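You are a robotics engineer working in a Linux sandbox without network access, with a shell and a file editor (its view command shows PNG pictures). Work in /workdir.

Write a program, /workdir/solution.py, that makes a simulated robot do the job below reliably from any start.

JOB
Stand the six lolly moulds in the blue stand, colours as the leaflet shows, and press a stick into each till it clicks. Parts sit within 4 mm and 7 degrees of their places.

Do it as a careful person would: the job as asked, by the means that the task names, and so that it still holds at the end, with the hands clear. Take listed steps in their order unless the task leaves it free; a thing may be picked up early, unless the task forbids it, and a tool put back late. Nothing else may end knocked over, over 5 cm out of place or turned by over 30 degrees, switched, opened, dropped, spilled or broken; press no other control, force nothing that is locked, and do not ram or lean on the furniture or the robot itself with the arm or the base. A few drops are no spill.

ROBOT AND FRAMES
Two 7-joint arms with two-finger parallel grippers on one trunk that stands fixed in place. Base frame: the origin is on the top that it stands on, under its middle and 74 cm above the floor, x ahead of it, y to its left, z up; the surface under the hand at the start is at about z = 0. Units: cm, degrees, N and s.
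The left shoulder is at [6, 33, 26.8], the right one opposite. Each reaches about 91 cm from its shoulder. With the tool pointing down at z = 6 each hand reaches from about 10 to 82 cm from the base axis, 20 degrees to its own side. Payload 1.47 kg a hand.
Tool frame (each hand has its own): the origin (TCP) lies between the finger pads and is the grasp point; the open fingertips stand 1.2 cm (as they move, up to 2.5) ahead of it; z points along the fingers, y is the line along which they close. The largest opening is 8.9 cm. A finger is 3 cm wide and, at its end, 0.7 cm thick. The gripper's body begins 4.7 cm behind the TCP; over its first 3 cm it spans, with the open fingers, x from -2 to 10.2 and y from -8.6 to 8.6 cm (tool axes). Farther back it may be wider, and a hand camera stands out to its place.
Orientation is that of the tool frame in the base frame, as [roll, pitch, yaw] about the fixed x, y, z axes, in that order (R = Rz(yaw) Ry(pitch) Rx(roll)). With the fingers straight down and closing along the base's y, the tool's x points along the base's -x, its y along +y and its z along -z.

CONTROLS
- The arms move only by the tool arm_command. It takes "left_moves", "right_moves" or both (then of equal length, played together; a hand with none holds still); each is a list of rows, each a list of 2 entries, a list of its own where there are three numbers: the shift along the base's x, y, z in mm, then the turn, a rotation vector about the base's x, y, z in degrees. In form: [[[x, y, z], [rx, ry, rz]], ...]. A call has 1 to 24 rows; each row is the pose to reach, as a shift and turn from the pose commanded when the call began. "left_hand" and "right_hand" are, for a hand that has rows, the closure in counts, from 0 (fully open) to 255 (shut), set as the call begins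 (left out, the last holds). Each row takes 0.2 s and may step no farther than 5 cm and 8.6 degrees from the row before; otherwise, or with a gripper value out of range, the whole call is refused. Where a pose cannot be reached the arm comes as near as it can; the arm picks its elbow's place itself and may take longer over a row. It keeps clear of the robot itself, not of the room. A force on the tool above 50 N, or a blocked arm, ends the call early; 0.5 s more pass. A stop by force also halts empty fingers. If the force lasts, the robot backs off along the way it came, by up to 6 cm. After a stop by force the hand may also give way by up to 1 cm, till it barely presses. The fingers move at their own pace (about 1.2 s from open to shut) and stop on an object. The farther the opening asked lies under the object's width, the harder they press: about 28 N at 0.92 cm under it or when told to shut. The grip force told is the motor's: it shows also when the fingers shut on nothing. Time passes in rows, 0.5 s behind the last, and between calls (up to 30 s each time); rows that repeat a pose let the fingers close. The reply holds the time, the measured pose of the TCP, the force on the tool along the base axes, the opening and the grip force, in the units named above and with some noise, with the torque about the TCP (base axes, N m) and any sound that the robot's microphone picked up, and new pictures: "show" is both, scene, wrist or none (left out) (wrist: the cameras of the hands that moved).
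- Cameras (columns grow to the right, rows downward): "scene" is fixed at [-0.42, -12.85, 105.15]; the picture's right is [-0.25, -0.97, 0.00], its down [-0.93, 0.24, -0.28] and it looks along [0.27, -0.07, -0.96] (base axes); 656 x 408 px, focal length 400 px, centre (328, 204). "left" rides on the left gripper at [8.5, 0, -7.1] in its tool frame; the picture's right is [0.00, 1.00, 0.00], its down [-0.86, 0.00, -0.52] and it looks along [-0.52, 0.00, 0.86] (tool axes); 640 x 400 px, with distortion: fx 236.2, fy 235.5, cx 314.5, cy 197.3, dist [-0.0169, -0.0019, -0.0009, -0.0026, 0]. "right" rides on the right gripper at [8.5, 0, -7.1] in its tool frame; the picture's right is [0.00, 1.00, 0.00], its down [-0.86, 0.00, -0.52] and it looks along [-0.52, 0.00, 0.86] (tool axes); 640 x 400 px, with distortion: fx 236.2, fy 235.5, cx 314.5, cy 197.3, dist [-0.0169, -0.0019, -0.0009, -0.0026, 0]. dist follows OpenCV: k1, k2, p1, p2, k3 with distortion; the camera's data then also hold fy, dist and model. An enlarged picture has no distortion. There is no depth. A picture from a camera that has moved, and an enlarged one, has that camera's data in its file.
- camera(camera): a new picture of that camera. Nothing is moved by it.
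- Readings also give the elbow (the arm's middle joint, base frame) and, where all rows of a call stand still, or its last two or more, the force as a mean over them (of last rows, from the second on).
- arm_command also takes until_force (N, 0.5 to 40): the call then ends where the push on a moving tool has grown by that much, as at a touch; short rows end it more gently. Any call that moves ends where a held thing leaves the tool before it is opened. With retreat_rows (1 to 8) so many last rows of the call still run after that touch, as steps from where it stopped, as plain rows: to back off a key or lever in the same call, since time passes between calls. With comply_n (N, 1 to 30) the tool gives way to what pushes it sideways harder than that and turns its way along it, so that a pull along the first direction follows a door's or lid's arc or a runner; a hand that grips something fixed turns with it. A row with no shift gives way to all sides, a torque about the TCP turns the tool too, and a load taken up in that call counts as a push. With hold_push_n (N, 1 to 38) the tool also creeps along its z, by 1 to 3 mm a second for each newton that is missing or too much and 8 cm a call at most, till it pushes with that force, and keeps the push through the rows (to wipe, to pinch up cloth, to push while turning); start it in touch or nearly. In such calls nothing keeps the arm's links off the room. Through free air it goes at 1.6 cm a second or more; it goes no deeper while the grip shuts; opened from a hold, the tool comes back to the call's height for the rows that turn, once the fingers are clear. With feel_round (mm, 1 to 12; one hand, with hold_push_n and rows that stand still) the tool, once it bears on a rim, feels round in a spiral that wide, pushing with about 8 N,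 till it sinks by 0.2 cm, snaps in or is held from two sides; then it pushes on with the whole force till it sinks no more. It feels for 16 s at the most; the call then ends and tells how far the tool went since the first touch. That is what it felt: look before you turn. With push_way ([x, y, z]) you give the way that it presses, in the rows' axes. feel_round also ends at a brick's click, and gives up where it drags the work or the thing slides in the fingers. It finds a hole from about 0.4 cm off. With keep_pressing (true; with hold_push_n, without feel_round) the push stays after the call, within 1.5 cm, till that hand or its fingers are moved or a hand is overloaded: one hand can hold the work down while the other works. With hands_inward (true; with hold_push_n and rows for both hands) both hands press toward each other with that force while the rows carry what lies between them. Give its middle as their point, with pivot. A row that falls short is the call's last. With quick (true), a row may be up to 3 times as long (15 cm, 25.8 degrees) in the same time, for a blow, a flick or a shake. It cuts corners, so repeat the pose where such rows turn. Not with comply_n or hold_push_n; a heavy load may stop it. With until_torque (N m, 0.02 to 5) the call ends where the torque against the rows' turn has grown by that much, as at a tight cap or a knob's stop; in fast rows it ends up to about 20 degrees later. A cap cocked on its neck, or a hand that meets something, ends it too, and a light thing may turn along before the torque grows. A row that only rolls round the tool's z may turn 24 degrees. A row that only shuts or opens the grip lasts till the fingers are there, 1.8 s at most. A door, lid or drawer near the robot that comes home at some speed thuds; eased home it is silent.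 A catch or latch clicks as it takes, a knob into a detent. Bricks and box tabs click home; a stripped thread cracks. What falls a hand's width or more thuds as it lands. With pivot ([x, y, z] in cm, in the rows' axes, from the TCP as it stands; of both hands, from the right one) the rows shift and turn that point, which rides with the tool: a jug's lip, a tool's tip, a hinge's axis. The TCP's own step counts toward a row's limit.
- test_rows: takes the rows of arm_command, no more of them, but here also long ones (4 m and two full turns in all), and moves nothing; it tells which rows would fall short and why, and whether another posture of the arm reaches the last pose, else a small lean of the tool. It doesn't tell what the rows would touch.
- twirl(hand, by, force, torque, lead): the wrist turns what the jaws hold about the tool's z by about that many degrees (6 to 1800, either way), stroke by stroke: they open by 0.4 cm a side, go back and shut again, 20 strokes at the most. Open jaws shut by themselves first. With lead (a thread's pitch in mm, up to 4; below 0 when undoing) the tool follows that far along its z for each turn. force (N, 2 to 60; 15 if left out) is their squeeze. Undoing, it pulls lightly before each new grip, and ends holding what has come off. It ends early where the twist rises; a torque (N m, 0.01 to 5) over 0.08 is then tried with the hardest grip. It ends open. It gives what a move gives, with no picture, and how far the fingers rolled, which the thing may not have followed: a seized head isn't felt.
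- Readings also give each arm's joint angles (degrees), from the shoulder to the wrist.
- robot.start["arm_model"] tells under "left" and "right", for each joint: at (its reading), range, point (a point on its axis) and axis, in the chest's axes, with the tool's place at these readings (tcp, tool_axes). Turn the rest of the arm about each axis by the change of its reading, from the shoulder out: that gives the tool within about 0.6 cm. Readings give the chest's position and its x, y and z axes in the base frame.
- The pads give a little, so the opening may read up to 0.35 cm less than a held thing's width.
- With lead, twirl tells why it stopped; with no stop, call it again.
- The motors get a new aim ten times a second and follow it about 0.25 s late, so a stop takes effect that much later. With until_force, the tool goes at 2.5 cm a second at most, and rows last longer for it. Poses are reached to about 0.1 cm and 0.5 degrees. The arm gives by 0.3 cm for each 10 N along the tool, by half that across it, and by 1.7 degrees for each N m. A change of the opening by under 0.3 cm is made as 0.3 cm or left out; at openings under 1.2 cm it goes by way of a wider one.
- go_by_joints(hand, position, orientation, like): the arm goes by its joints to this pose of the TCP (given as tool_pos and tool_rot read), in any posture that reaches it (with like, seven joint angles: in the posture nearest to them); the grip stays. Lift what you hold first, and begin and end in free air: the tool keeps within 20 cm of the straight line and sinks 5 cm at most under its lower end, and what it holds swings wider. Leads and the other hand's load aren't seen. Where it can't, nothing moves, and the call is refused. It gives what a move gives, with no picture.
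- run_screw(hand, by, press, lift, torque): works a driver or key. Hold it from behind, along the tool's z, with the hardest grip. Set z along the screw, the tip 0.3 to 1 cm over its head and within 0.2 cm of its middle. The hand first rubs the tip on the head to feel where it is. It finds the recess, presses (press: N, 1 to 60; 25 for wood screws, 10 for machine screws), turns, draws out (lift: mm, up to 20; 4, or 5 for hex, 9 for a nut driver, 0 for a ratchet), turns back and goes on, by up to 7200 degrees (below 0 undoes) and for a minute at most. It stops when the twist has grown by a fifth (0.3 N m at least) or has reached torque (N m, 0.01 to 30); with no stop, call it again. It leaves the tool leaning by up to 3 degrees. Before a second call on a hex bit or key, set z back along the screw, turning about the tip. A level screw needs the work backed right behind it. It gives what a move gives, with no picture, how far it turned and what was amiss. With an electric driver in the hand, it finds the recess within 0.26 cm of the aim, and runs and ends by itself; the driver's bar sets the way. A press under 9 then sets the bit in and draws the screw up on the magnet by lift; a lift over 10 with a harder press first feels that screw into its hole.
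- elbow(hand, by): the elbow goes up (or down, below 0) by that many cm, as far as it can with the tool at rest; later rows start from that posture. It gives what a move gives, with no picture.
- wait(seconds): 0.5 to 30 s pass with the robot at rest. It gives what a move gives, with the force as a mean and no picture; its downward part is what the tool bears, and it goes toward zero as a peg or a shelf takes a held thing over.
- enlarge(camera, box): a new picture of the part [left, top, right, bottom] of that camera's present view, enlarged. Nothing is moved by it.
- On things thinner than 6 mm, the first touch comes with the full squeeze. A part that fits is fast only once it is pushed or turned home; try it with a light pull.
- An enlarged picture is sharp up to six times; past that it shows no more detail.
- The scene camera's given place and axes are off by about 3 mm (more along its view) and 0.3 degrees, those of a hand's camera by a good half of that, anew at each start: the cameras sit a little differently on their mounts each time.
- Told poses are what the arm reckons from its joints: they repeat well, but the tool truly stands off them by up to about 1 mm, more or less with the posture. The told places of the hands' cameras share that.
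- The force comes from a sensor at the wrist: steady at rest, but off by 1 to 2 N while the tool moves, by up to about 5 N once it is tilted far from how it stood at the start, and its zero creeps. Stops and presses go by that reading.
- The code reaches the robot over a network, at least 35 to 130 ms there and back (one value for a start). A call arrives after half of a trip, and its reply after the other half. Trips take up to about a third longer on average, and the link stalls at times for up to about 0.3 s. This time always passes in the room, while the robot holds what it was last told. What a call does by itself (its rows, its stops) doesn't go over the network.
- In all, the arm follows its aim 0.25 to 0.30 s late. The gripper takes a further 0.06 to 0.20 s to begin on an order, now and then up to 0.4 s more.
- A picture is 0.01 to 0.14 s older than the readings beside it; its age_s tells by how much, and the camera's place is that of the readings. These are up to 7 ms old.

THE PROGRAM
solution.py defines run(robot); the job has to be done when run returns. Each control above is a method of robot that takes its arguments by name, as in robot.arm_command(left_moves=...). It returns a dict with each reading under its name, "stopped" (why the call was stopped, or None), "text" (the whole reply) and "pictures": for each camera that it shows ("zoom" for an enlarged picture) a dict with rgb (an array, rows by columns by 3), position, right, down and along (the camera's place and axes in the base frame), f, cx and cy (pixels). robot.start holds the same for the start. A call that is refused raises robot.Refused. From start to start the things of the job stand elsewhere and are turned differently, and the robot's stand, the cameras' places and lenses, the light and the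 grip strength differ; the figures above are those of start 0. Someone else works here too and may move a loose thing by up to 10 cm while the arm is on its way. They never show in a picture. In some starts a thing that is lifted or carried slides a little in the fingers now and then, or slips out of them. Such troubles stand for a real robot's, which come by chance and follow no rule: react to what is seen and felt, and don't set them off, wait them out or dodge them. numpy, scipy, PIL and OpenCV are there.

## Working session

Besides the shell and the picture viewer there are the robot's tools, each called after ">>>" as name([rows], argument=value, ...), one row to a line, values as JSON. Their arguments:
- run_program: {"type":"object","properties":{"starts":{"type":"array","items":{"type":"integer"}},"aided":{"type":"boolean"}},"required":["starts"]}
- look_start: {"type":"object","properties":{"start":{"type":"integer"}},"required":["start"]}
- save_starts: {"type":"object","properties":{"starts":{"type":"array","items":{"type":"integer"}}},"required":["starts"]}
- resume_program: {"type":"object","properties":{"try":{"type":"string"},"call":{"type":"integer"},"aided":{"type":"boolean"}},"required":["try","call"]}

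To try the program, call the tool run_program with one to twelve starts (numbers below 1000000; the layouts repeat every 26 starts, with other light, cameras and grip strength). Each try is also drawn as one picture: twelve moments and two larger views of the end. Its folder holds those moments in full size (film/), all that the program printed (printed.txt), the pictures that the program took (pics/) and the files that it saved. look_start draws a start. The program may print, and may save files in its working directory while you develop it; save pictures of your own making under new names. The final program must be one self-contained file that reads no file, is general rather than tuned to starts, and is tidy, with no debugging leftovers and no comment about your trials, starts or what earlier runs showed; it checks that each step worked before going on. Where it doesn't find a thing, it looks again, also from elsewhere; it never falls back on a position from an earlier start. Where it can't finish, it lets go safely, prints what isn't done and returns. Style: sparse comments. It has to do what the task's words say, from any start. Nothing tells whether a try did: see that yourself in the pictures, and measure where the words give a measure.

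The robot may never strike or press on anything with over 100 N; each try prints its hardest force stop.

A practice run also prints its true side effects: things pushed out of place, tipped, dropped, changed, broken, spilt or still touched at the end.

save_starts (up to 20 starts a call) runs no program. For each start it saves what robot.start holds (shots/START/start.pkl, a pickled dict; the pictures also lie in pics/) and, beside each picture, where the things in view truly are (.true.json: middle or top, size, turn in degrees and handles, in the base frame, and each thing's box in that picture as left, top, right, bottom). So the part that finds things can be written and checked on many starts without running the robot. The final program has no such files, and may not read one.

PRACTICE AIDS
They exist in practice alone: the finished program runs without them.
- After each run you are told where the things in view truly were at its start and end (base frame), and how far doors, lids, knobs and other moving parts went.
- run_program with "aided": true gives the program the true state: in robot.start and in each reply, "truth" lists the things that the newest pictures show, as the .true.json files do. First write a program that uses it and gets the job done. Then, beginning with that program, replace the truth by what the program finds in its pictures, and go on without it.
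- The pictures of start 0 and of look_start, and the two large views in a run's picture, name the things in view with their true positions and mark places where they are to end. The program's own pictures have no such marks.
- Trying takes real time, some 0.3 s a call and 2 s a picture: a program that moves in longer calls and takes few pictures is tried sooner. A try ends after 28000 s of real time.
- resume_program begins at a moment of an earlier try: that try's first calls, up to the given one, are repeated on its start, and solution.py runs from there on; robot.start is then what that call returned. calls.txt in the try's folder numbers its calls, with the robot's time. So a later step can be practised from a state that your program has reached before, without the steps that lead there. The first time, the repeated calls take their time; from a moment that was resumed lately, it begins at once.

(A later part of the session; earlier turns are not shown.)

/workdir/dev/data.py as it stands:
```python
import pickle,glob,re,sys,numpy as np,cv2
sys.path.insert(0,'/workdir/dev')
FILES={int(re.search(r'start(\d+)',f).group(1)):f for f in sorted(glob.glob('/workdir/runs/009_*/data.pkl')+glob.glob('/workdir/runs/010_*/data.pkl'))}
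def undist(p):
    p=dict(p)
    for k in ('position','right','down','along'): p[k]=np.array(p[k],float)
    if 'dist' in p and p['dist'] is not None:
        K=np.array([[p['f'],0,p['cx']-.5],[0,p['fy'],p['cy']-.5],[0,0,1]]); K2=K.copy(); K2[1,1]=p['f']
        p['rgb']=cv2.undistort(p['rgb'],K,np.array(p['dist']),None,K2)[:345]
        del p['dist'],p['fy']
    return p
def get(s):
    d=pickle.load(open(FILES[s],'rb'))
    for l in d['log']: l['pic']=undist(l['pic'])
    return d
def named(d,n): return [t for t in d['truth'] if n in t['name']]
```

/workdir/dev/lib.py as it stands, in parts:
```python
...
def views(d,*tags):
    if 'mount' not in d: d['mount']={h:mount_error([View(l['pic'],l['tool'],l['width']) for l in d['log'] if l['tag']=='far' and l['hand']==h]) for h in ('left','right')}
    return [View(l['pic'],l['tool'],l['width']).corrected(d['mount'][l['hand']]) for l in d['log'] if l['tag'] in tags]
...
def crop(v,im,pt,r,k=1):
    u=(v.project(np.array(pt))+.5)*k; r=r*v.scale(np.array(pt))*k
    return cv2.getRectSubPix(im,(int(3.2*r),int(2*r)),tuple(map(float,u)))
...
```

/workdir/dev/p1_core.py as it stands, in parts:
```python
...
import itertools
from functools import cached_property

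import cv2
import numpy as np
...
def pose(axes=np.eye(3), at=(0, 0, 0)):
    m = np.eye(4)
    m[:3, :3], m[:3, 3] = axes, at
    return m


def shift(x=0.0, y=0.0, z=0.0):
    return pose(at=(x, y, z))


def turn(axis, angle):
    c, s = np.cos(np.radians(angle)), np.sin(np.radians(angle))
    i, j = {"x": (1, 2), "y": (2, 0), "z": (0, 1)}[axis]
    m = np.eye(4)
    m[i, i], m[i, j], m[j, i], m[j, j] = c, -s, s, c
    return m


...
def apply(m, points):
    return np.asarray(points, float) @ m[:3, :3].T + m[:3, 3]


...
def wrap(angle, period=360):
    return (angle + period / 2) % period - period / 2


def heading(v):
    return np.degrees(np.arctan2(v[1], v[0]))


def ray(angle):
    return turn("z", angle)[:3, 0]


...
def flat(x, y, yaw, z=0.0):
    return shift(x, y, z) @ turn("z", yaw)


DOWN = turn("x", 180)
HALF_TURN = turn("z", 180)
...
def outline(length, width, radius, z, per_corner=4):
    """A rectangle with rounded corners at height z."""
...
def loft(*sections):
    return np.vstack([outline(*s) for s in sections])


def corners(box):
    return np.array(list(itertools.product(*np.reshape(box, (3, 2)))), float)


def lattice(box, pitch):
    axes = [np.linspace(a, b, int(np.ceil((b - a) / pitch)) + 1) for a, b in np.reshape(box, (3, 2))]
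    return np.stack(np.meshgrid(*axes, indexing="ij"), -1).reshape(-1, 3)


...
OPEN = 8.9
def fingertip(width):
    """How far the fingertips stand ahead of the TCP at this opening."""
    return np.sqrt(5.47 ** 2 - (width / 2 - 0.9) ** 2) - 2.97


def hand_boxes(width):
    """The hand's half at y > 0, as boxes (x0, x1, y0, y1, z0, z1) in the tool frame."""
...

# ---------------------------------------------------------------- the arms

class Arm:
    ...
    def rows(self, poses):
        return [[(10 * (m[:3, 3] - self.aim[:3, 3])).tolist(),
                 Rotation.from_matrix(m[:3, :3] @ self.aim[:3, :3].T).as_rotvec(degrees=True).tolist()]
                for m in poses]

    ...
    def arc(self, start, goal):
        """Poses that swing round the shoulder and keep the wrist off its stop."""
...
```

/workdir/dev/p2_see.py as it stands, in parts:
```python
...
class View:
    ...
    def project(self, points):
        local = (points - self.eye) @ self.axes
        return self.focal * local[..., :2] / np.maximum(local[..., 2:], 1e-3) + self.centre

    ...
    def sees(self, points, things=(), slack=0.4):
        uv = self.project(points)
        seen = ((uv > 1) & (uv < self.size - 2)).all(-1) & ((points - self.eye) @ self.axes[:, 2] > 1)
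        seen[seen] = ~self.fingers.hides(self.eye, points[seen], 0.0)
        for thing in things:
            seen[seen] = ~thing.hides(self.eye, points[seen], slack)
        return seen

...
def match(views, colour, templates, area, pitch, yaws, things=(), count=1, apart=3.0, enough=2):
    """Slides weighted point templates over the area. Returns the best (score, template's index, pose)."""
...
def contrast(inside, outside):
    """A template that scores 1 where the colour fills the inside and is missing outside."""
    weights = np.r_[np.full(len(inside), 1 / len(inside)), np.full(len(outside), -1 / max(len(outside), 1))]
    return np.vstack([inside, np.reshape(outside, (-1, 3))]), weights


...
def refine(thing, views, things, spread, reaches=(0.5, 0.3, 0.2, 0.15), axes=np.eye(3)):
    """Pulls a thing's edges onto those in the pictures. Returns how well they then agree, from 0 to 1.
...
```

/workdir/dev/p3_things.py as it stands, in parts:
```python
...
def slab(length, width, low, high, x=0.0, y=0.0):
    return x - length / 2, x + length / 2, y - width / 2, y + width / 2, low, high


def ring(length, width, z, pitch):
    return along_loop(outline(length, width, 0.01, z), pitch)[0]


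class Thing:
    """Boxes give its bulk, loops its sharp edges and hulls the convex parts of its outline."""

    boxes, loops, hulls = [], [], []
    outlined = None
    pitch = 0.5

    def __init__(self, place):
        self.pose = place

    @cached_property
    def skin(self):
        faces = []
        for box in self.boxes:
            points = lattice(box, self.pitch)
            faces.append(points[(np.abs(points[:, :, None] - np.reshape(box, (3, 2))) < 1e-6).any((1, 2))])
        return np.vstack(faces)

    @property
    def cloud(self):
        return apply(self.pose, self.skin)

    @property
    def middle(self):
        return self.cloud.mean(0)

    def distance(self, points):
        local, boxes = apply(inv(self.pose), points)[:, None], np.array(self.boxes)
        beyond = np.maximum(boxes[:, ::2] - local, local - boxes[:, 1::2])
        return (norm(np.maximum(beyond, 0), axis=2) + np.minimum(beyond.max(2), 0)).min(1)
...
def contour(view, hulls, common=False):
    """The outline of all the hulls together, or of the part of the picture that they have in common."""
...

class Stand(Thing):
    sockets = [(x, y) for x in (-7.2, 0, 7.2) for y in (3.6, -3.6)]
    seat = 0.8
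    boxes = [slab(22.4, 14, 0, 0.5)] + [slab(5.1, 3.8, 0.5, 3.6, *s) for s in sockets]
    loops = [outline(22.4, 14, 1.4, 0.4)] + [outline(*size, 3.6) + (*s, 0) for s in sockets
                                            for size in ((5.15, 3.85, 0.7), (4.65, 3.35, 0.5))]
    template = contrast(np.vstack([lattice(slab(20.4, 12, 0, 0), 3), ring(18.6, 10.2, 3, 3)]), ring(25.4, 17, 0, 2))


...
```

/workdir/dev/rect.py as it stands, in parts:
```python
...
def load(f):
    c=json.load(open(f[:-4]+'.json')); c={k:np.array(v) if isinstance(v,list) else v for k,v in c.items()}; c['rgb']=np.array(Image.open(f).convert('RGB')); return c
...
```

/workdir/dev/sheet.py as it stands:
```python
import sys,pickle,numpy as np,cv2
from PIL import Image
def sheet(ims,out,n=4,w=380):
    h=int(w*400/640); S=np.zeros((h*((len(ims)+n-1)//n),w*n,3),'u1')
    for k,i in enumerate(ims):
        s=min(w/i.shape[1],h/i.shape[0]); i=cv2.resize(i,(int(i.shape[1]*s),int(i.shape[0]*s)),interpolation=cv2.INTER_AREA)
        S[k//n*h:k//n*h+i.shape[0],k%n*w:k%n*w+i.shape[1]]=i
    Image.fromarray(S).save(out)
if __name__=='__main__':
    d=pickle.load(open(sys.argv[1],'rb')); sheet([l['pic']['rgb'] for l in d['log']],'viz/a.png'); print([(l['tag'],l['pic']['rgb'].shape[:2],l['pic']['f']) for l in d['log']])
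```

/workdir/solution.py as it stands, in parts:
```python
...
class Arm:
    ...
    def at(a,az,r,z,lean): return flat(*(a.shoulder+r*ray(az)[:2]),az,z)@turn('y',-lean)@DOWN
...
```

View /workdir/viz/a.png

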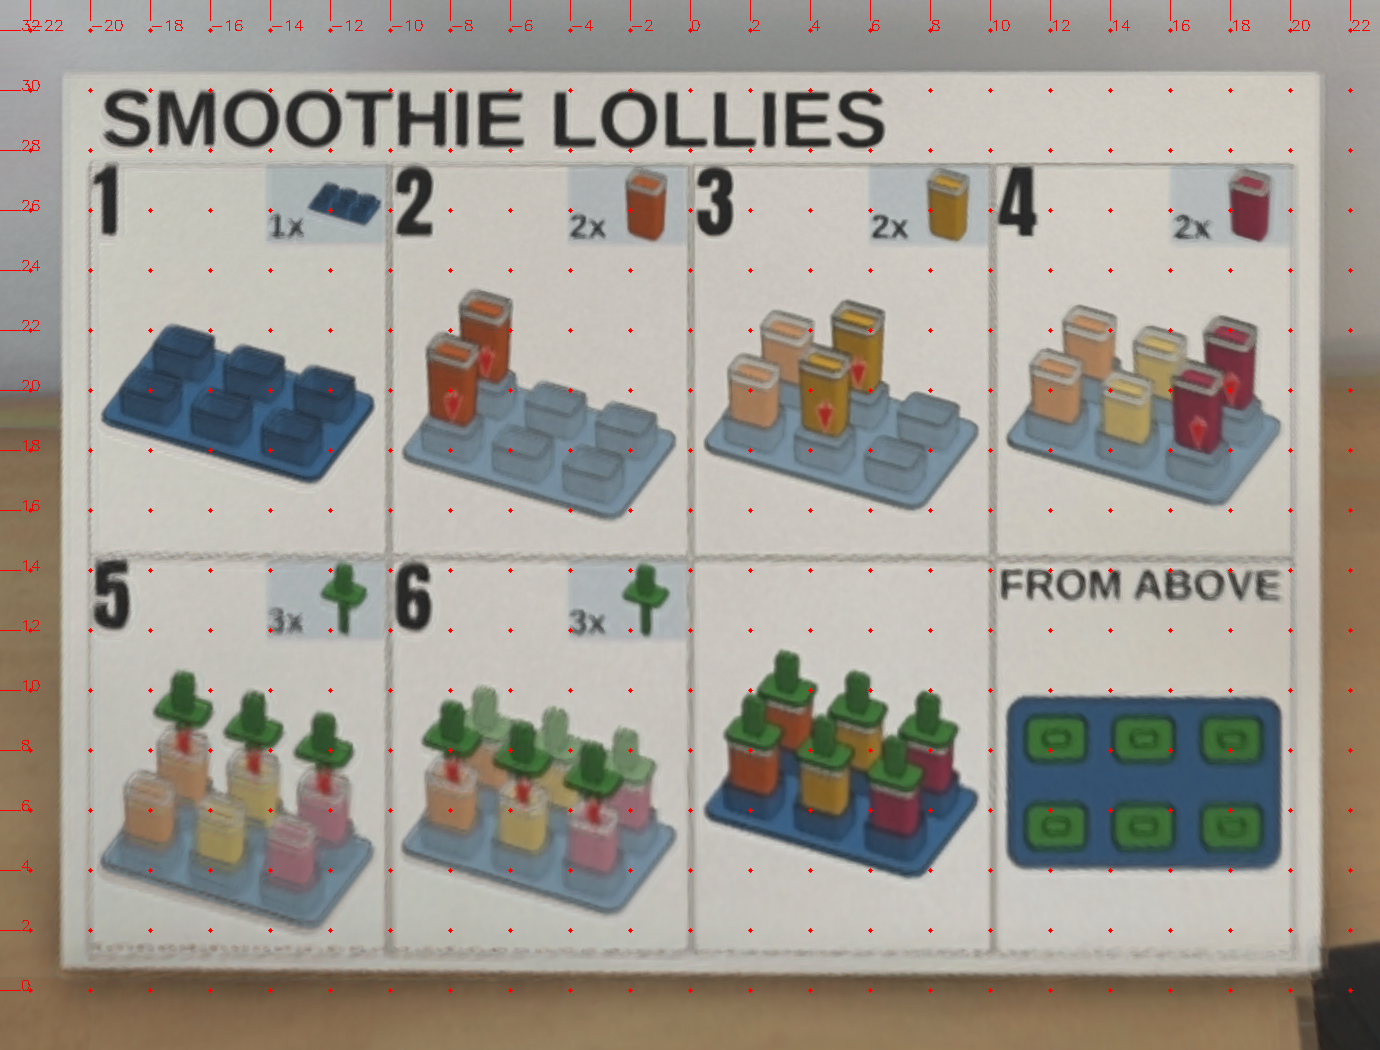

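```bash
cd /workdir && cat > /tmp/t9.py <<'EOF'
exec(open('/workdir/dev/lib.py').read())
d=get(28); V=views(d,'mast','moulds')+views(get(0),'moulds')[:3]
B=[(-4.5,5,-4.5,4.5,0,4),(-9,6.5,-3,3,4,8.5),(-5,-1,-1.5,1.5,8,50)]
ims=[]
for v in V:
    im=cv2.resize(np.uint8(255*(v.rgb/255)**.6),None,fx=2,fy=2,interpolation=cv2.INTER_CUBIC)
    for b in B:
        c=corners(b)
        for i in range(8):
            for j in range(i):
                if (c[i]!=c[j]).sum()==1:
                    P=np.linspace(c[i],c[j],30); P=P[(P-v.eye)@v.axes[:,2]>3]
                    if len(P): cv2.polylines(im,[np.int32((v.project(P)+.5)*2)],False,(255,0,0),1)
    ims.append(crop(v,im,[0,0,7],11,2))
sheet(ims,'viz/a.png',3,520)
EOF
python /tmp/t9.py; python -c "
import pickle
for s in (0,2,13): 
    d=pickle.load(open(f'/workdir/shots/{s}/start.pkl','rb')); print(d['arm_model']['right']['point'],d['arm_model']['right']['range'],d['chest position'])"
```

```text
[[6.0, -33.0, 0.0], [6.0, -33.0, 0.0], [5.6, -25.48, 28.32], [5.72, -30.55, 29.67], [6.61, -65.44, 25.82], [6.61, -65.44, 25.82], [6.82, -73.04, 16.13]] [[-175.0, 175.0], [-116.0, 118.0], [-175.0, 175.0], [-3.0, 181.0], [-175.0, 175.0], [-95.0, 178.0], [-175.0, 175.0]] [-0.0, 0.02, 26.78]
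[[6.0, -33.0, 0.0], [6.0, -33.0, 0.0], [-0.43, -20.93, 25.92], [4.27, -22.39, 27.76], [36.22, -36.94, 27.4], [36.22, -36.94, 27.4], [42.9, -40.56, 17.7]] [[-175.0, 175.0], [-116.0, 118.0], [-175.0, 175.0], [-3.0, 181.0], [-175.0, 175.0], [-95.0, 178.0], [-175.0, 175.0]] [0.0, 0.01, 26.82]
[[6.0, -33.0, 0.0], [6.0, -33.0, 0.0], [4.66, -44.05, 27.11], [9.03, -41.43, 28.39], [37.47, -20.85, 27.46], [37.47, -20.85, 27.46], [43.33, -16.02, 17.76]] [[-175.0, 175.0], [-116.0, 118.0], [-175.0, 175.0], [-3.0, 181.0], [-175.0, 175.0], [-95.0, 178.0], [-175.0, 175.0]] [0.01, -0.01, 26.8]
```

View /workdir/viz/a.png

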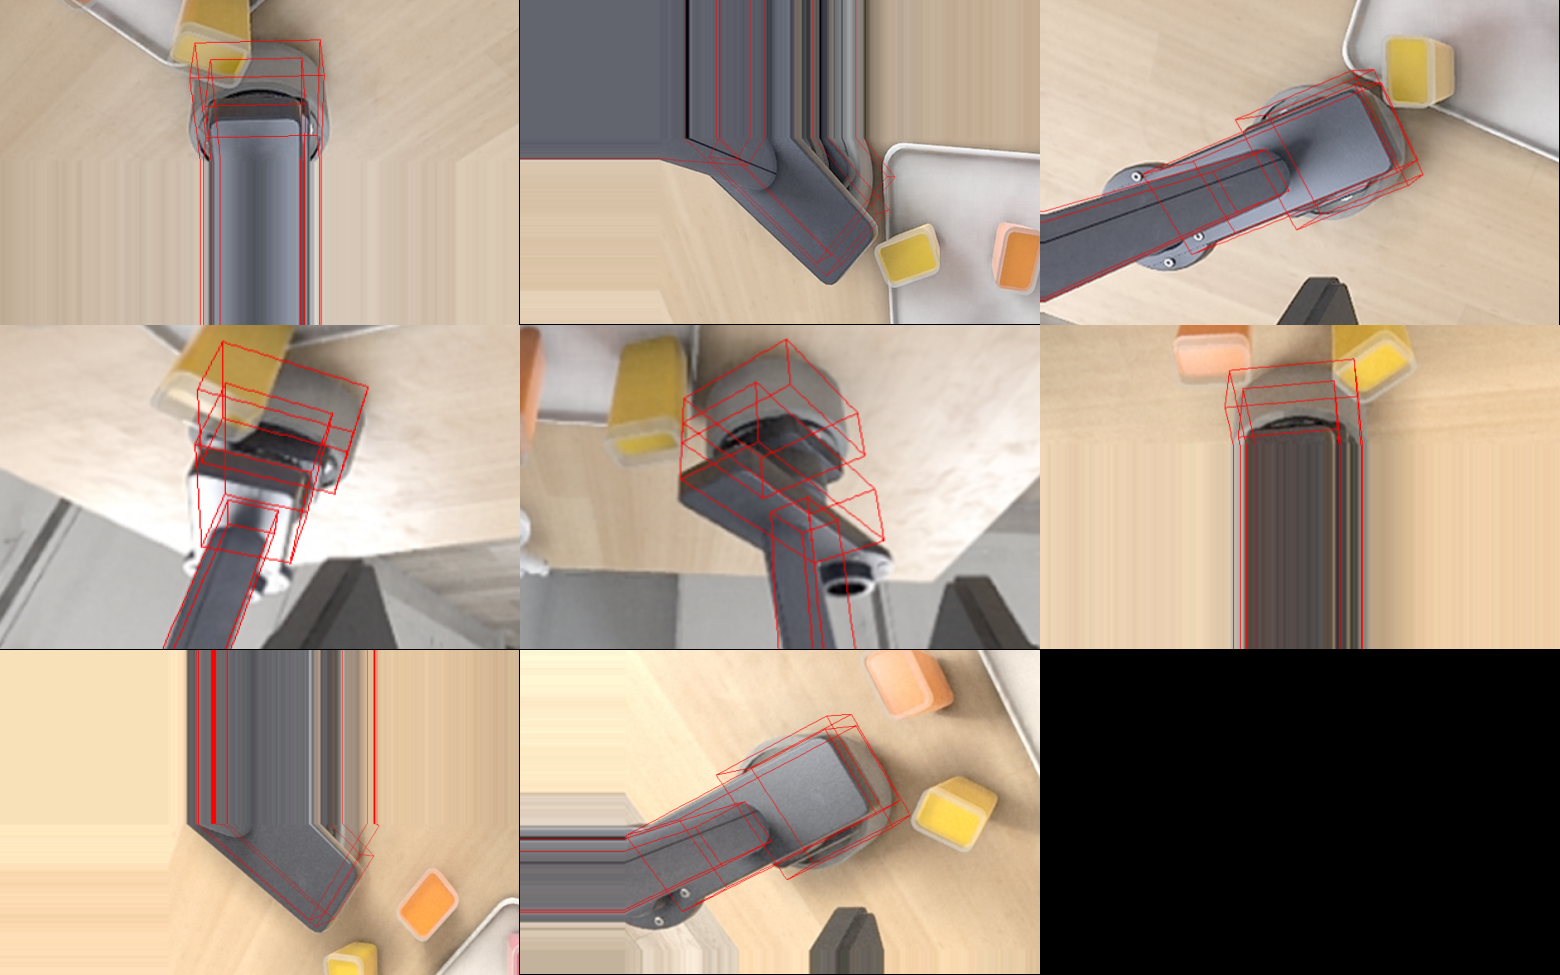

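```bash
cd /workdir && python - <<'EOF'
s=open('dev/p3_things.py').read()
i=s.index('class Stand(Thing)')
s=s[:i]+'''class Trunk(Thing):
    boxes = [slab(10, 10, 0, 4.2), (-12, 6.4, -3.2, 3.2, 4, 9.5), (-5, 0, -2, 2, 9, 60)]
    boxes += [slab(12, 12, 0, 34, 6, y) for y in (33, -33)]
    pitch = 1.0


class Leaflet(Thing):
    """A card that leans back, with y pointing away from the reader."""

    face = shift(y=-9.88) @ turn("x", 60.2)
    boxes = [(-21, 21, -9.9 + 0.573 * z, 9.7, z, z + 2.04) for z in np.arange(13) * 2.04]
    pitch = 1.2
    drawn = [(-21, 21, 0.6, 30.6), (-20, 20, 1.3, 27.5), (-10, 10, 1.3, 14.4), (0, 10, 14.4, 27.5), (10.6, 19.6, 4.1, 9.8)]
    loops = list(apply(face, [corners((*d, 0, 0))[[0, 2, 6, 4]] for d in drawn]))
    template = contrast(apply(face, np.vstack([lattice((-18, -12.5, 18.8, 20.4, 0, 0), 1.1),
                                               lattice((11.5, 18.5, 5, 9, 0, 0), 2.2)])),
                        apply(face, np.vstack([lattice((-19, -11, 15.5, 23.5, 0, 0), 8),
                                               lattice((11, 19, 2, 11.5, 0, 0), 10),
                                               lattice((-16, 16, 29, 29, 0, 0), 8)])))
    step_icons = apply(face, [(-1.5, 25.9, 0), (8.6, 25.9, 0), (18.6, 25.9, 0)])
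    finished_row = apply(face, [(2.1, 7.3, 0), (4.45, 6.7, 0), (6.85, 6.1, 0)])


class Wall(Thing):
    """The room behind the leaflet, which the arms keep out of."""

    boxes = [(-75, 75, 10, 10, 0, 66)]
    pitch = 3.0


class Stand(Thing):
    seats = [shift(x, y, 0.8) for y in (3.6, -3.6) for x in (-7.2, 0, 7.2)]
    boxes = [slab(22.4, 14, 0, 0.5)] + [slab(5.1, 3.8, 0.5, 3.6, *s[:2, 3]) for s in seats]
    loops = [outline(22.4, 14, 1.4, 0.4)] + [outline(*size, 3.6) + (*s[:2, 3], 0) for s in seats
                                            for size in ((5.15, 3.85, 0.7), (4.65, 3.35, 0.5))]
    template = contrast(np.vstack([lattice(slab(20.4, 12, 0, 0), 3), ring(18.6, 10.2, 3, 3)]), ring(25.4, 17, 0, 2))


class Tray(Thing):
    boxes = [slab(0.6, 22, 0, 1.3, x=x) for x in (-12.2, 12.2)] + [slab(25, 0.6, 0, 1.3, y=y) for y in (-10.7, 10.7)]
    loops = [outline(25, 22, 1.2, 1.2)]
    template = contrast(ring(22.6, 19.6, 1, 1.5), ring(27.4, 24.4, 1, 1.5))
    posts = []

    def floor(self, points):
        return 0.5 * (np.abs(apply(inv(self.pose), points)[:, :2]) < (12.5, 11)).all(1)


class StickTray(Tray):
    posts = [(x, y) for x in (-7.5, 0, 7.5) for y in (5, -5)]
    boxes = Tray.boxes + [slab(*size, 0.5, 6.2, *p) for p in posts for size in ((2.8, 1.5), (2.2, 2.1))]
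    loops = Tray.loops + [outline(*size, 6.2) + (*p, 0) for p in posts for size in ((2.8, 2.1, 0.5), (1.5, 0.85, 0.05))]


class Grasp(NamedTuple):
    pose: np.ndarray  # the tool in the part's frame, before the fingers close
    settled: np.ndarray  # the same once the pads have squared the part up
    site: str
    width: float
    opening: float
    cost: float


def both_ways(grasps):
    return [g._replace(pose=g.pose @ m, settled=g.settled @ m) for g in grasps for m in (np.eye(4), HALF_TURN)]


class Mould(Thing):
    """Its origin is under its foot. The filling shows through the wall and through the opening."""

    name, colour, outlined = "mould", "fruit", "vivid"
    boxes = [slab(4.4, 2.4, 4, 8), slab(3.7, 3.1, 4, 8), slab(4.1, 2.8, 0, 4)]
    hulls = [loft((3.8, 2.5, 0.5, 0.15), (4.3, 3.0, 0.6, 7.05))]
    window = [outline(3.75, 2.45, 0.35, z) for z in (7.35, 8)]
    core = np.vstack([lattice(slab(2.6, 1.4, 6.3, 6.3), 0.7), lattice(slab(2, 1, 1.8, 4.8), 1.5)])
    pitch = 0.35
    spread, elbow_room, least_support = (0.7, 0.7, 0.3, 0.3, 0.3, 20), 2.6, 3.0
    pinch = 0.5

    def edges(self, view):
        return super().edges(view) + contour(view, [apply(self.pose, w) for w in self.window], common=True)

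    @staticmethod
    @cache
    def attitudes():
        return [shift(z=0.25)]

    @staticmethod
    @cache
    def grasps():
        found = []
        for (yaw, width), lean, aside, high, play in itertools.product(
                ((0, 3.1), (90, 4.4)), (0, 15, -15), (0, 0.7, -0.7), (0, 1), (1.8, 1.0)):
            m = turn("z", yaw) @ shift(aside, 0, 6.8 + high) @ turn("y", lean) @ shift(z=1.2) @ DOWN
            cost = yaw / 200 + abs(lean) / 30 + abs(aside) + 0.5 * high + (1.8 - play) / 2
            found.append(Grasp(m, m, "top", width, width + play, cost))
        return both_ways(found)


class Stick(Thing):
    """Its origin is under the flange, with z towards the handle."""

    name, colour, outlined = "stick", "green", "green"
    boxes = [slab(2.2, 1.2, 1.8, 4.25), slab(1.8, 1.2, 0.4, 1.8), slab(5, 2.7, 0, 0.4), slab(4, 3.7, 0, 0.4),
             slab(3.6, 2.3, -0.7, 0), slab(1.15, 0.3, -5.95, -0.7)]
    hulls = [loft((1.6, 1.2, 0.3, 0.4), (2.2, 1.2, 0.3, 3.4), (2.1, 1.2, 0.3, 3.9), (1.6, 0.9, 0.3, 4.25)),
             loft((5, 3.7, 0.8, 0), (5, 3.7, 0.8, 0.4)),
             loft((3.6, 2.3, 0.35, 0), (3.6, 2.3, 0.35, -0.35), (3.25, 1.95, 0.3, -0.7)),
             loft((1.15, 0.3, 0.02, -0.7), (1.15, 0.3, 0.02, -5.5), (0.7, 0.3, 0.02, -5.95))]
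    core = np.vstack([lattice(slab(1, 0, 1.2, 3.8), 1.0), ring(4.2, 2.9, 0.1, 1.0), lattice(slab(0, 0, -5.4, -0.5), 0.5)])
    pitch = 0.35
    spread, elbow_room, least_support = (0.7, 0.7, 0.7, 15, 15, 15), 1.5, 4.0
    pinch = OPEN
    seat = shift(z=7.95)

    @staticmethod
    @cache
    def attitudes():
        """Upright in a post or a socket, and the ways in which it may lie or lean."""
        found = [shift(z=6.9)]
        for lean, spin, lift in itertools.product((30, 50, 61, 72, 81, 90, 100, 109, 118), (0, 45, 90, 135), (0.25, 1.1)):
            m = turn("x", lean) @ turn("z", spin)
            found.append(shift(z=lift - apply(m, np.vstack(Stick.hulls))[:, 2].min()) @ m)
        return found

    @staticmethod
    @cache
    def grasps():
        """Grasps at the "top" are fit for pressing it home; the others only for handing it over."""
        tops = [(shift(z=3.2 + high) @ DOWN, high) for high in (0, 0.8)]
        found = [Grasp(m, m, "top", 1.2, 2.8, high) for m, high in tops]
        skin = Stick(np.eye(4)).cloud
        # site, turn that brings the closing line onto y, width, where along the stick, half sizes of the patch, cost
        sites = [("handle", 0, 1.2, 2.9, 0.6, 0.8, 0.0), ("handle", 90, 2.2, 3.3, 0.3, 0.2, 0.2),
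                 ("flange", 0, 3.7, 0.2, 1.5, 0.1, 0.4), ("flange", 90, 5.0, 0.2, 0.9, 0.1, 0.4),
                 ("blade", 0, 0.3, -3.8, 0.4, 1.2, 0.0), ("blade", 90, 1.15, -3.8, 0.1, 1.2, 0.8)]
        for site, yaw, width, along, half_x, half_z, cost in sites:
            patch = lattice((-half_x, half_x, 0, 0, -half_z, half_z), 0.4)
            tip, shut = fingertip(width), hand_boxes(width + 0.5)
            for angle, depth, aside in itertools.product(range(0, 360, 15), (-0.2, 0.5, 1.0, 1.7), (0, 0.9, -0.9)):
                m = turn("y", angle) @ shift(aside, 0, depth - tip)
                local = apply(inv(m), patch)
                bite = np.minimum(1.5 - np.abs(local[:, 0]), tip - local[:, 2]).max()
                m = shift(z=along) @ turn("z", yaw) @ m
                if bite < 0.55 or clearance(m, shut, skin) < 0.2:
                    continue
                for askew, play in ((0, 1.7), (0, 1.0)) + ((20, 1.7), (-20, 1.7)) * (cost < 0.3):
                    total = cost + max(1.2 - bite, 0) + 0.2 * abs(aside) + 0.3 * max(0.5 - depth, 0)
                    found.append(Grasp(turn("z", askew) @ m, m, site, width, width + play,
                                       total + abs(askew) / 30 + (1.7 - play) / 2))
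        return both_ways(found)
'''
s=s.replace('''    @cached_property
    def skin(self):
        faces = []
        for box in self.boxes:
            points = lattice(box, self.pitch)
            faces.append(points[(np.abs(points[:, :, None] - np.reshape(box, (3, 2))) < 1e-6).any((1, 2))])
        return np.vstack(faces)

    @property
    def cloud(self):
        return apply(self.pose, self.skin)
''','''    @property
    def cloud(self):
        return apply(self.pose, skin(tuple(map(tuple, self.boxes)), self.pitch))
''').replace('''class Thing:''','''@cache
def skin(boxes, pitch):
    """Points on the surface of the union of the boxes."""
    points = np.vstack([lattice(box, pitch) for box in boxes])
    limits, exposed = np.array(boxes), np.zeros(len(points), bool)
    for nudge in np.vstack([np.eye(3), -np.eye(3)]) * 0.01:
        p = (points + nudge)[:, None]
        exposed |= ~((p >= limits[:, ::2] - 1e-6) & (p <= limits[:, 1::2] + 1e-6)).all(2).any(1)
    return points[exposed]


class Thing:''',1).replace("        skin = Stick(np.eye(4)).cloud\n","        own = Stick(np.eye(4)).cloud\n").replace("clearance(m, shut, skin)","clearance(m, shut, own)")
open('dev/p3_things.py','w').write(s)
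s=open('dev/p1_core.py').read()
s=s.replace("from functools import cached_property\n","from functools import cache\nfrom typing import NamedTuple\n")
s=s.replace('''# ---------------------------------------------------------------- the arms
''','''def clearance(tool, boxes, cloud, limit=4.0):
    """How far a hand that comes along its own z stays from these points."""
    x, y, z = np.float32(apply(inv(tool), cloud).T)
    y = np.abs(y)
    x0, x1, y0, y1, z0, z1 = np.float32(boxes.T[..., None])
    near = (x > x0.min() - limit) & (x < x1.max() + limit) & (y < y1.max() + limit) & (z < z1.max() + limit) & (z > -30)
    x, y, z = x[near], y[near], z[near]
    apart = np.maximum(np.maximum(x0 - x, x - x1), np.maximum(np.maximum(y0 - y, y - y1), z - z1))
    return float(apart.min(initial=limit))


# ---------------------------------------------------------------- the arms
''')
open('dev/p1_core.py','w').write(s)
EOF
cat > /tmp/t10.py <<'EOF'
exec(open('/workdir/dev/lib.py').read())
t0=time.time(); G=Stick.grasps(); print(len(G),len(Mould.grasps()),time.time()-t0,[len(c(np.eye(4)).cloud) for c in (Trunk,Leaflet,Wall,Stand,StickTray,Mould,Stick)])
def hue(v,p):
    c=v.at(v.chroma,p+np.random.default_rng(0).uniform(-.3,.3,(20,1,3))); c=np.median(c,0); return np.degrees(np.arctan2(c[:,1],c[:,0])),norm(c,axis=1)
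for s in FILES:
    d=get(s); far=views(d,'far'); t0=time.time(); t=named(d,'leaflet')[0]
    r=match(far,'cool',[Leaflet.template],(20,90,-70,60),1.0,range(-180,10,3))
    L=Leaflet(r[0][2]); e0=norm(L.pose[:2,3]-t['centre'][:2]); y0=wrap(heading(L.pose[:,0])-t['yaw']); t1=time.time()
    q0=refine(L,far,[],(1.5,1.5,.1,.2,.2,4),(1.5,1,.5)); e1=norm(L.pose[:2,3]-t['centre'][:2])
    v=views(d,'leaflet'); q=refine(L,v,[],(1,1,.2,.5,.5,3),(.8,.5,.3))
    P=apply(L.pose,np.vstack([L.step_icons,L.finished_row]))
    print(s,'%.2f e%.1f %d | %.2f e%.1f | %.2f'%(r[0][0],e0,y0,q0,e1,q),L.pose[:2,3]-t['centre'][:2],'%.1f'%wrap(heading(L.pose[:,0])-t['yaw']),hue(v[0],P)[0].round(),hue(v[0],P)[1].min().round(2),v[0].sees(P).all(),'%.1f'%(t1-t0))
EOF
python /tmp/t10.py
```

```text
5628 144 0.17371129989624023 [5579, 4268, 1173, 4172, 4008, 1361, 1060]
0 0.74 e0.8 0 | 0.47 e0.2 | 0.61 [-0.09 -0.14] 0.2 [38. 70. -7. 36. 68. -3.] 0.67 True 0.5
1 0.90 e0.1 -1 | 0.54 e0.1 | 0.71 [ 0.   -0.01] -0.3 [ 34.  70. -11.  35.  70. -10.] 0.77 True 0.6
10 0.92 e0.3 -1 | 0.48 e0.1 | 0.68 [-0.02 -0.09] 0.2 [ 37.  75. -15.  36.  74. -14.] 0.68 True 0.6
11 0.82 e0.2 0 | 0.48 e0.1 | 0.69 [ 0.1  -0.04] -0.1 [ 33.  70. -16.  31.  70. -16.] 0.75 True 0.6
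28 0.83 e0.2 0 | 0.55 e0.2 | 0.73 [ 0.05 -0.01] -0.4 [ 32.  71. -17.  33.  71. -17.] 0.73 True 0.6
3 0.74 e0.7 -1 | 0.47 e0.1 | 0.63 [ 0.05 -0.  ] -0.2 [ 35.  72. -12.  35.  72. -13.] 0.72 True 0.6
4 0.77 e0.6 -1 | 0.52 e0.2 | 0.71 [-0.12 -0.02] -0.6 [ 33.  71. -16.  33.  71. -15.] 0.71 True 0.6
5 0.86 e0.2 0 | 0.47 e0.1 | 0.59 [-0.01 -0.05] -0.4 [ 33.  69. -13.  32.  69. -13.] 0.73 True 0.6
6 0.89 e0.3 -1 | 0.54 e0.1 | 0.69 [-0.03 -0.02] -0.2 [ 31.  70. -15.  30.  70. -15.] 0.74 True 0.6
7 0.74 e0.9 1 | 0.56 e0.1 | 0.70 [ 0.05 -0.13] 0.2 [ 38.  70. -10.  36.  71. -12.] 0.81 True 0.6
8 0.86 e0.3 0 | 0.52 e0.2 | 0.67 [0.06 0.16] -0.2 [ 34.  72. -15.  30.  70. -15.] 0.62 True 0.6
9 0.78 e0.3 -2 | 0.50 e0.1 | 0.67 [ 0.01 -0.17] -0.4 [ 33.  71. -15.  32.  70. -15.] 0.74 True 0.6
12 0.78 e0.4 0 | 0.48 e0.1 | 0.64 [0.01 0.03] 0.2 [ 34.  71. -15.  34.  71. -13.] 0.7 True 0.6
14 0.82 e0.3 0 | 0.49 e0.2 | 0.59 [-0.05  0.03] 0.5 [ 34.  71. -13.  32.  70. -10.] 0.61 True 0.6
16 0.84 e0.4 -1 | 0.50 e0.1 | 0.63 [-0.04  0.03] -0.1 [ 33.  72. -15.  32.  72. -16.] 0.7 True 0.6
17 0.86 e0.5 0 | 0.41 e0.0 | 0.52 [-0.01 -0.16] 0.5 [ 34.  72. -15.  32.  70. -16.] 0.77 True 0.6
18 0.86 e0.4 -1 | 0.45 e0.1 | 0.59 [ 0.1  -0.02] 0.3 [ 32.  71. -15.  32.  70. -15.] 0.73 True 0.6
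19 0.84 e0.3 0 | 0.52 e0.1 | 0.68 [ 0.04 -0.19] 0.1 [ 32.  71. -17.  31.  71. -17.] 0.7 True 0.6
21 0.77 e0.3 -1 | 0.49 e0.1 | 0.63 [-0.01  0.04] 0.4 [39. 69. -6. 40. 70.  0.] 0.84 True 0.6
22 0.78 e0.2 0 | 0.51 e0.3 | 0.68 [-0.23  0.03] -0.4 [ 37.  73. -14.  35.  72. -15.] 0.77 True 0.6
23 0.83 e0.7 0 | 0.47 e0.2 | 0.64 [-0.13  0.01] -0.3 [ 35.  72. -13.  34.  71. -13.] 0.74 True 0.6
25 0.80 e0.1 0 | 0.50 e0.0 | 0.67 [ 0.05 -0.09] 0.1 [ 36.  71. -13.  35.  71. -13.] 0.75 True 0.6
39 0.86 e0.2 1 | 0.50 e0.2 | 0.64 [-0.13 -0.03] 0.1 [ 36.  71. -13.  35.  70. -10.] 0.76 True 0.6
```

```bash
cd /workdir && cp solution.py dev/collect.py && cat dev/p1_core.py > solution.py && cat >> solution.py <<'EOF'
def run(robot):
    rd=dict(robot.start); L,R=Arm(robot,'left',rd),Arm(robot,'right',rd)
    def at(a,az,r,z,lean=0,yaw=0): return flat(*(a.shoulder+r*ray(az)[:2]),az+yaw,z)@turn('y',-lean)@DOWN
    def test(tag,a,P):
        P=P[::-1][::len(P)//24+1][::-1]
        r=robot.test_rows(**{a.name+'_moves':a.rows(P)}); print(tag,len(P),{k:v for k,v in r.items() if k in('stopped','text')} , [k for k in r if k not in rd])
    test('ok',R,R.arc(R.aim,at(R,0,40,30)))
    test('far',R,R.arc(R.aim,at(R,0,75,30)))
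    test('self',R,R.arc(R.aim,at(R,42,45,30)))
    for r in (18,14,11):
        g=at(R,-70,r,20); test('near%d'%r,R,R.arc(R.aim,g)+[shift(z=-9)@g,shift(z=-17)@g])
    g=flat(9.8,2.5,0,25)@DOWN; test('mast',R,R.arc(R.aim,shift(0,-10,0)@g)+[g,shift(z=-16)@g])
    test('wrist',R,[turn('z',0)@pose(at=R.aim[:3,3])@turn('z',a)@pose(at=-R.aim[:3,3])@R.aim for a in range(-10,-200,-10)])
EOF
```

```text
(no output)
```

>>> run_program(starts=[0], aided=true)

```text
start 0: the program ran to its end; ended at 1 s after 8 calls; force stops 0; side effects: none; picture: runs/011_start0/film.png
truly, at the start (base frame, cm): lolly stand middle [27.8, -29.0, 1.8], turned -90.0 degrees; carrot lolly mould middle [32.2, -3.3, 4.5], turned -91.0 degrees; mango lolly mould middle [32.0, -10.8, 4.5], turned -91.0 degrees; berry lolly mould middle [32.3, 4.2, 4.5], turned -91.0 degrees; carrot lolly mould middle [11.7, 3.8, 4.0], turned 87.0 degrees; mango lolly mould middle [10.2, -5.4, 4.0], turned -54.0 degrees; berry lolly mould middle [21.0, 6.2, 4.5], turned -42.0 degrees; lolly stick middle [29.5, -47.9, 2.6], turned -100.0 degrees; lolly stick middle [25.9, -54.6, 2.6], turned 168.0 degrees; lolly stick middle [28.0, -64.9, 6.0], turned -102.0 degrees; lolly stick middle [11.1, -51.1, 2.1], turned -93.0 degrees; lolly stick middle [19.7, -55.6, 6.0], turned -102.0 degrees; lolly stick middle [18.2, -62.9, 6.0], turned -102.0 degrees; white mould tray middle [27.2, -3.2, 0.7], turned -91.0 degrees; smoothie lollies leaflet middle [50.3, -26.3, 13.3], turned -90.0 degrees; white stick tray middle [24.6, -56.6, 3.1], turned -102.0 degrees
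truly, at the end (base frame, cm): lolly stand middle [27.8, -29.0, 1.8], turned -90.0 degrees; carrot lolly mould middle [32.2, -3.3, 4.5], turned -91.0 degrees; mango lolly mould middle [32.0, -10.8, 4.5], turned -91.0 degrees; berry lolly mould middle [32.3, 4.2, 4.5], turned -91.0 degrees; carrot lolly mould middle [11.7, 3.8, 4.0], turned 87.0 degrees; mango lolly mould middle [10.2, -5.4, 4.0], turned -54.0 degrees; berry lolly mould middle [21.0, 6.2, 4.5], turned -42.0 degrees; lolly stick middle [29.5, -47.9, 2.6], turned -100.0 degrees; lolly stick middle [25.9, -54.6, 2.6], turned 168.0 degrees; lolly stick middle [28.0, -64.9, 6.0], turned -102.0 degrees; lolly stick middle [11.1, -51.1, 2.1], turned -93.0 degrees; lolly stick middle [19.7, -55.6, 6.0], turned -102.0 degrees; lolly stick middle [18.2, -62.9, 6.0], turned -102.0 degrees; white mould tray middle [27.2, -3.2, 0.7], turned -91.0 degrees; smoothie lollies leaflet middle [50.3, -26.3, 13.3], turned -90.0 degrees; white stick tray middle [24.6, -56.6, 3.1], turned -102.0 degrees
ok 15 {'stopped': None, 'text': 'every row is in reach'} ['every row is in reach']
far 18 {'stopped': None, 'text': 'right hand would fall short: row 14, 15, 16, 17, 18 (row 14: the arm is stretched; short by 5.3 cm and 9.0 degrees; no clear posture reaches the last pose from here; it does with the tool turned by [0.0, -30.0, 0.0] degrees about the base axes)'} ['right hand would fall short']
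self 18 {'stopped': None, 'text': 'right hand would fall short: row 15, 16, 17, 18 (row 15: the arm would meet the other arm; short by 2.2 cm and 144.0 degrees; no clear posture reaches the last pose from here; it does with the tool turned by [22.0, 20.0, 0.0] degrees about the base axes)'} ['right hand would fall short']
near18 20 {'stopped': None, 'text': 'every row is in reach'} ['every row is in reach']
near14 20 {'stopped': None, 'text': 'right hand would fall short: row 20 (row 20: joint 2, 4 at its end (1 is at the shoulder); short by 6.9 cm and 0.0 degrees; another posture of the arm reaches the last pose)'} ['right hand would fall short']
near11 20 {'stopped': None, 'text': "right hand would fall short: row 17, 18, 19, 20 (row 17: the arm would meet the robot's body; short by 0.7 cm and 2.0 degrees; no clear posture reaches the last pose from here; it does with the tool turned by [6.0, 14.0, 0.0] degrees about the base axes)"} ['right hand would fall short']
mast 19 {'stopped': None, 'text': 'every row is in reach'} ['every row is in reach']
wrist 19 {'stopped': None, 'text': 'right hand would fall short: row 13, 14, 15, 16, 17, 18, 19 (row 13: joint 1, 7 at its end (1 is at the shoulder); short by 0.1 cm and 8.0 degrees; another posture of the arm reaches the last pose)'} ['right hand would fall short']
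```

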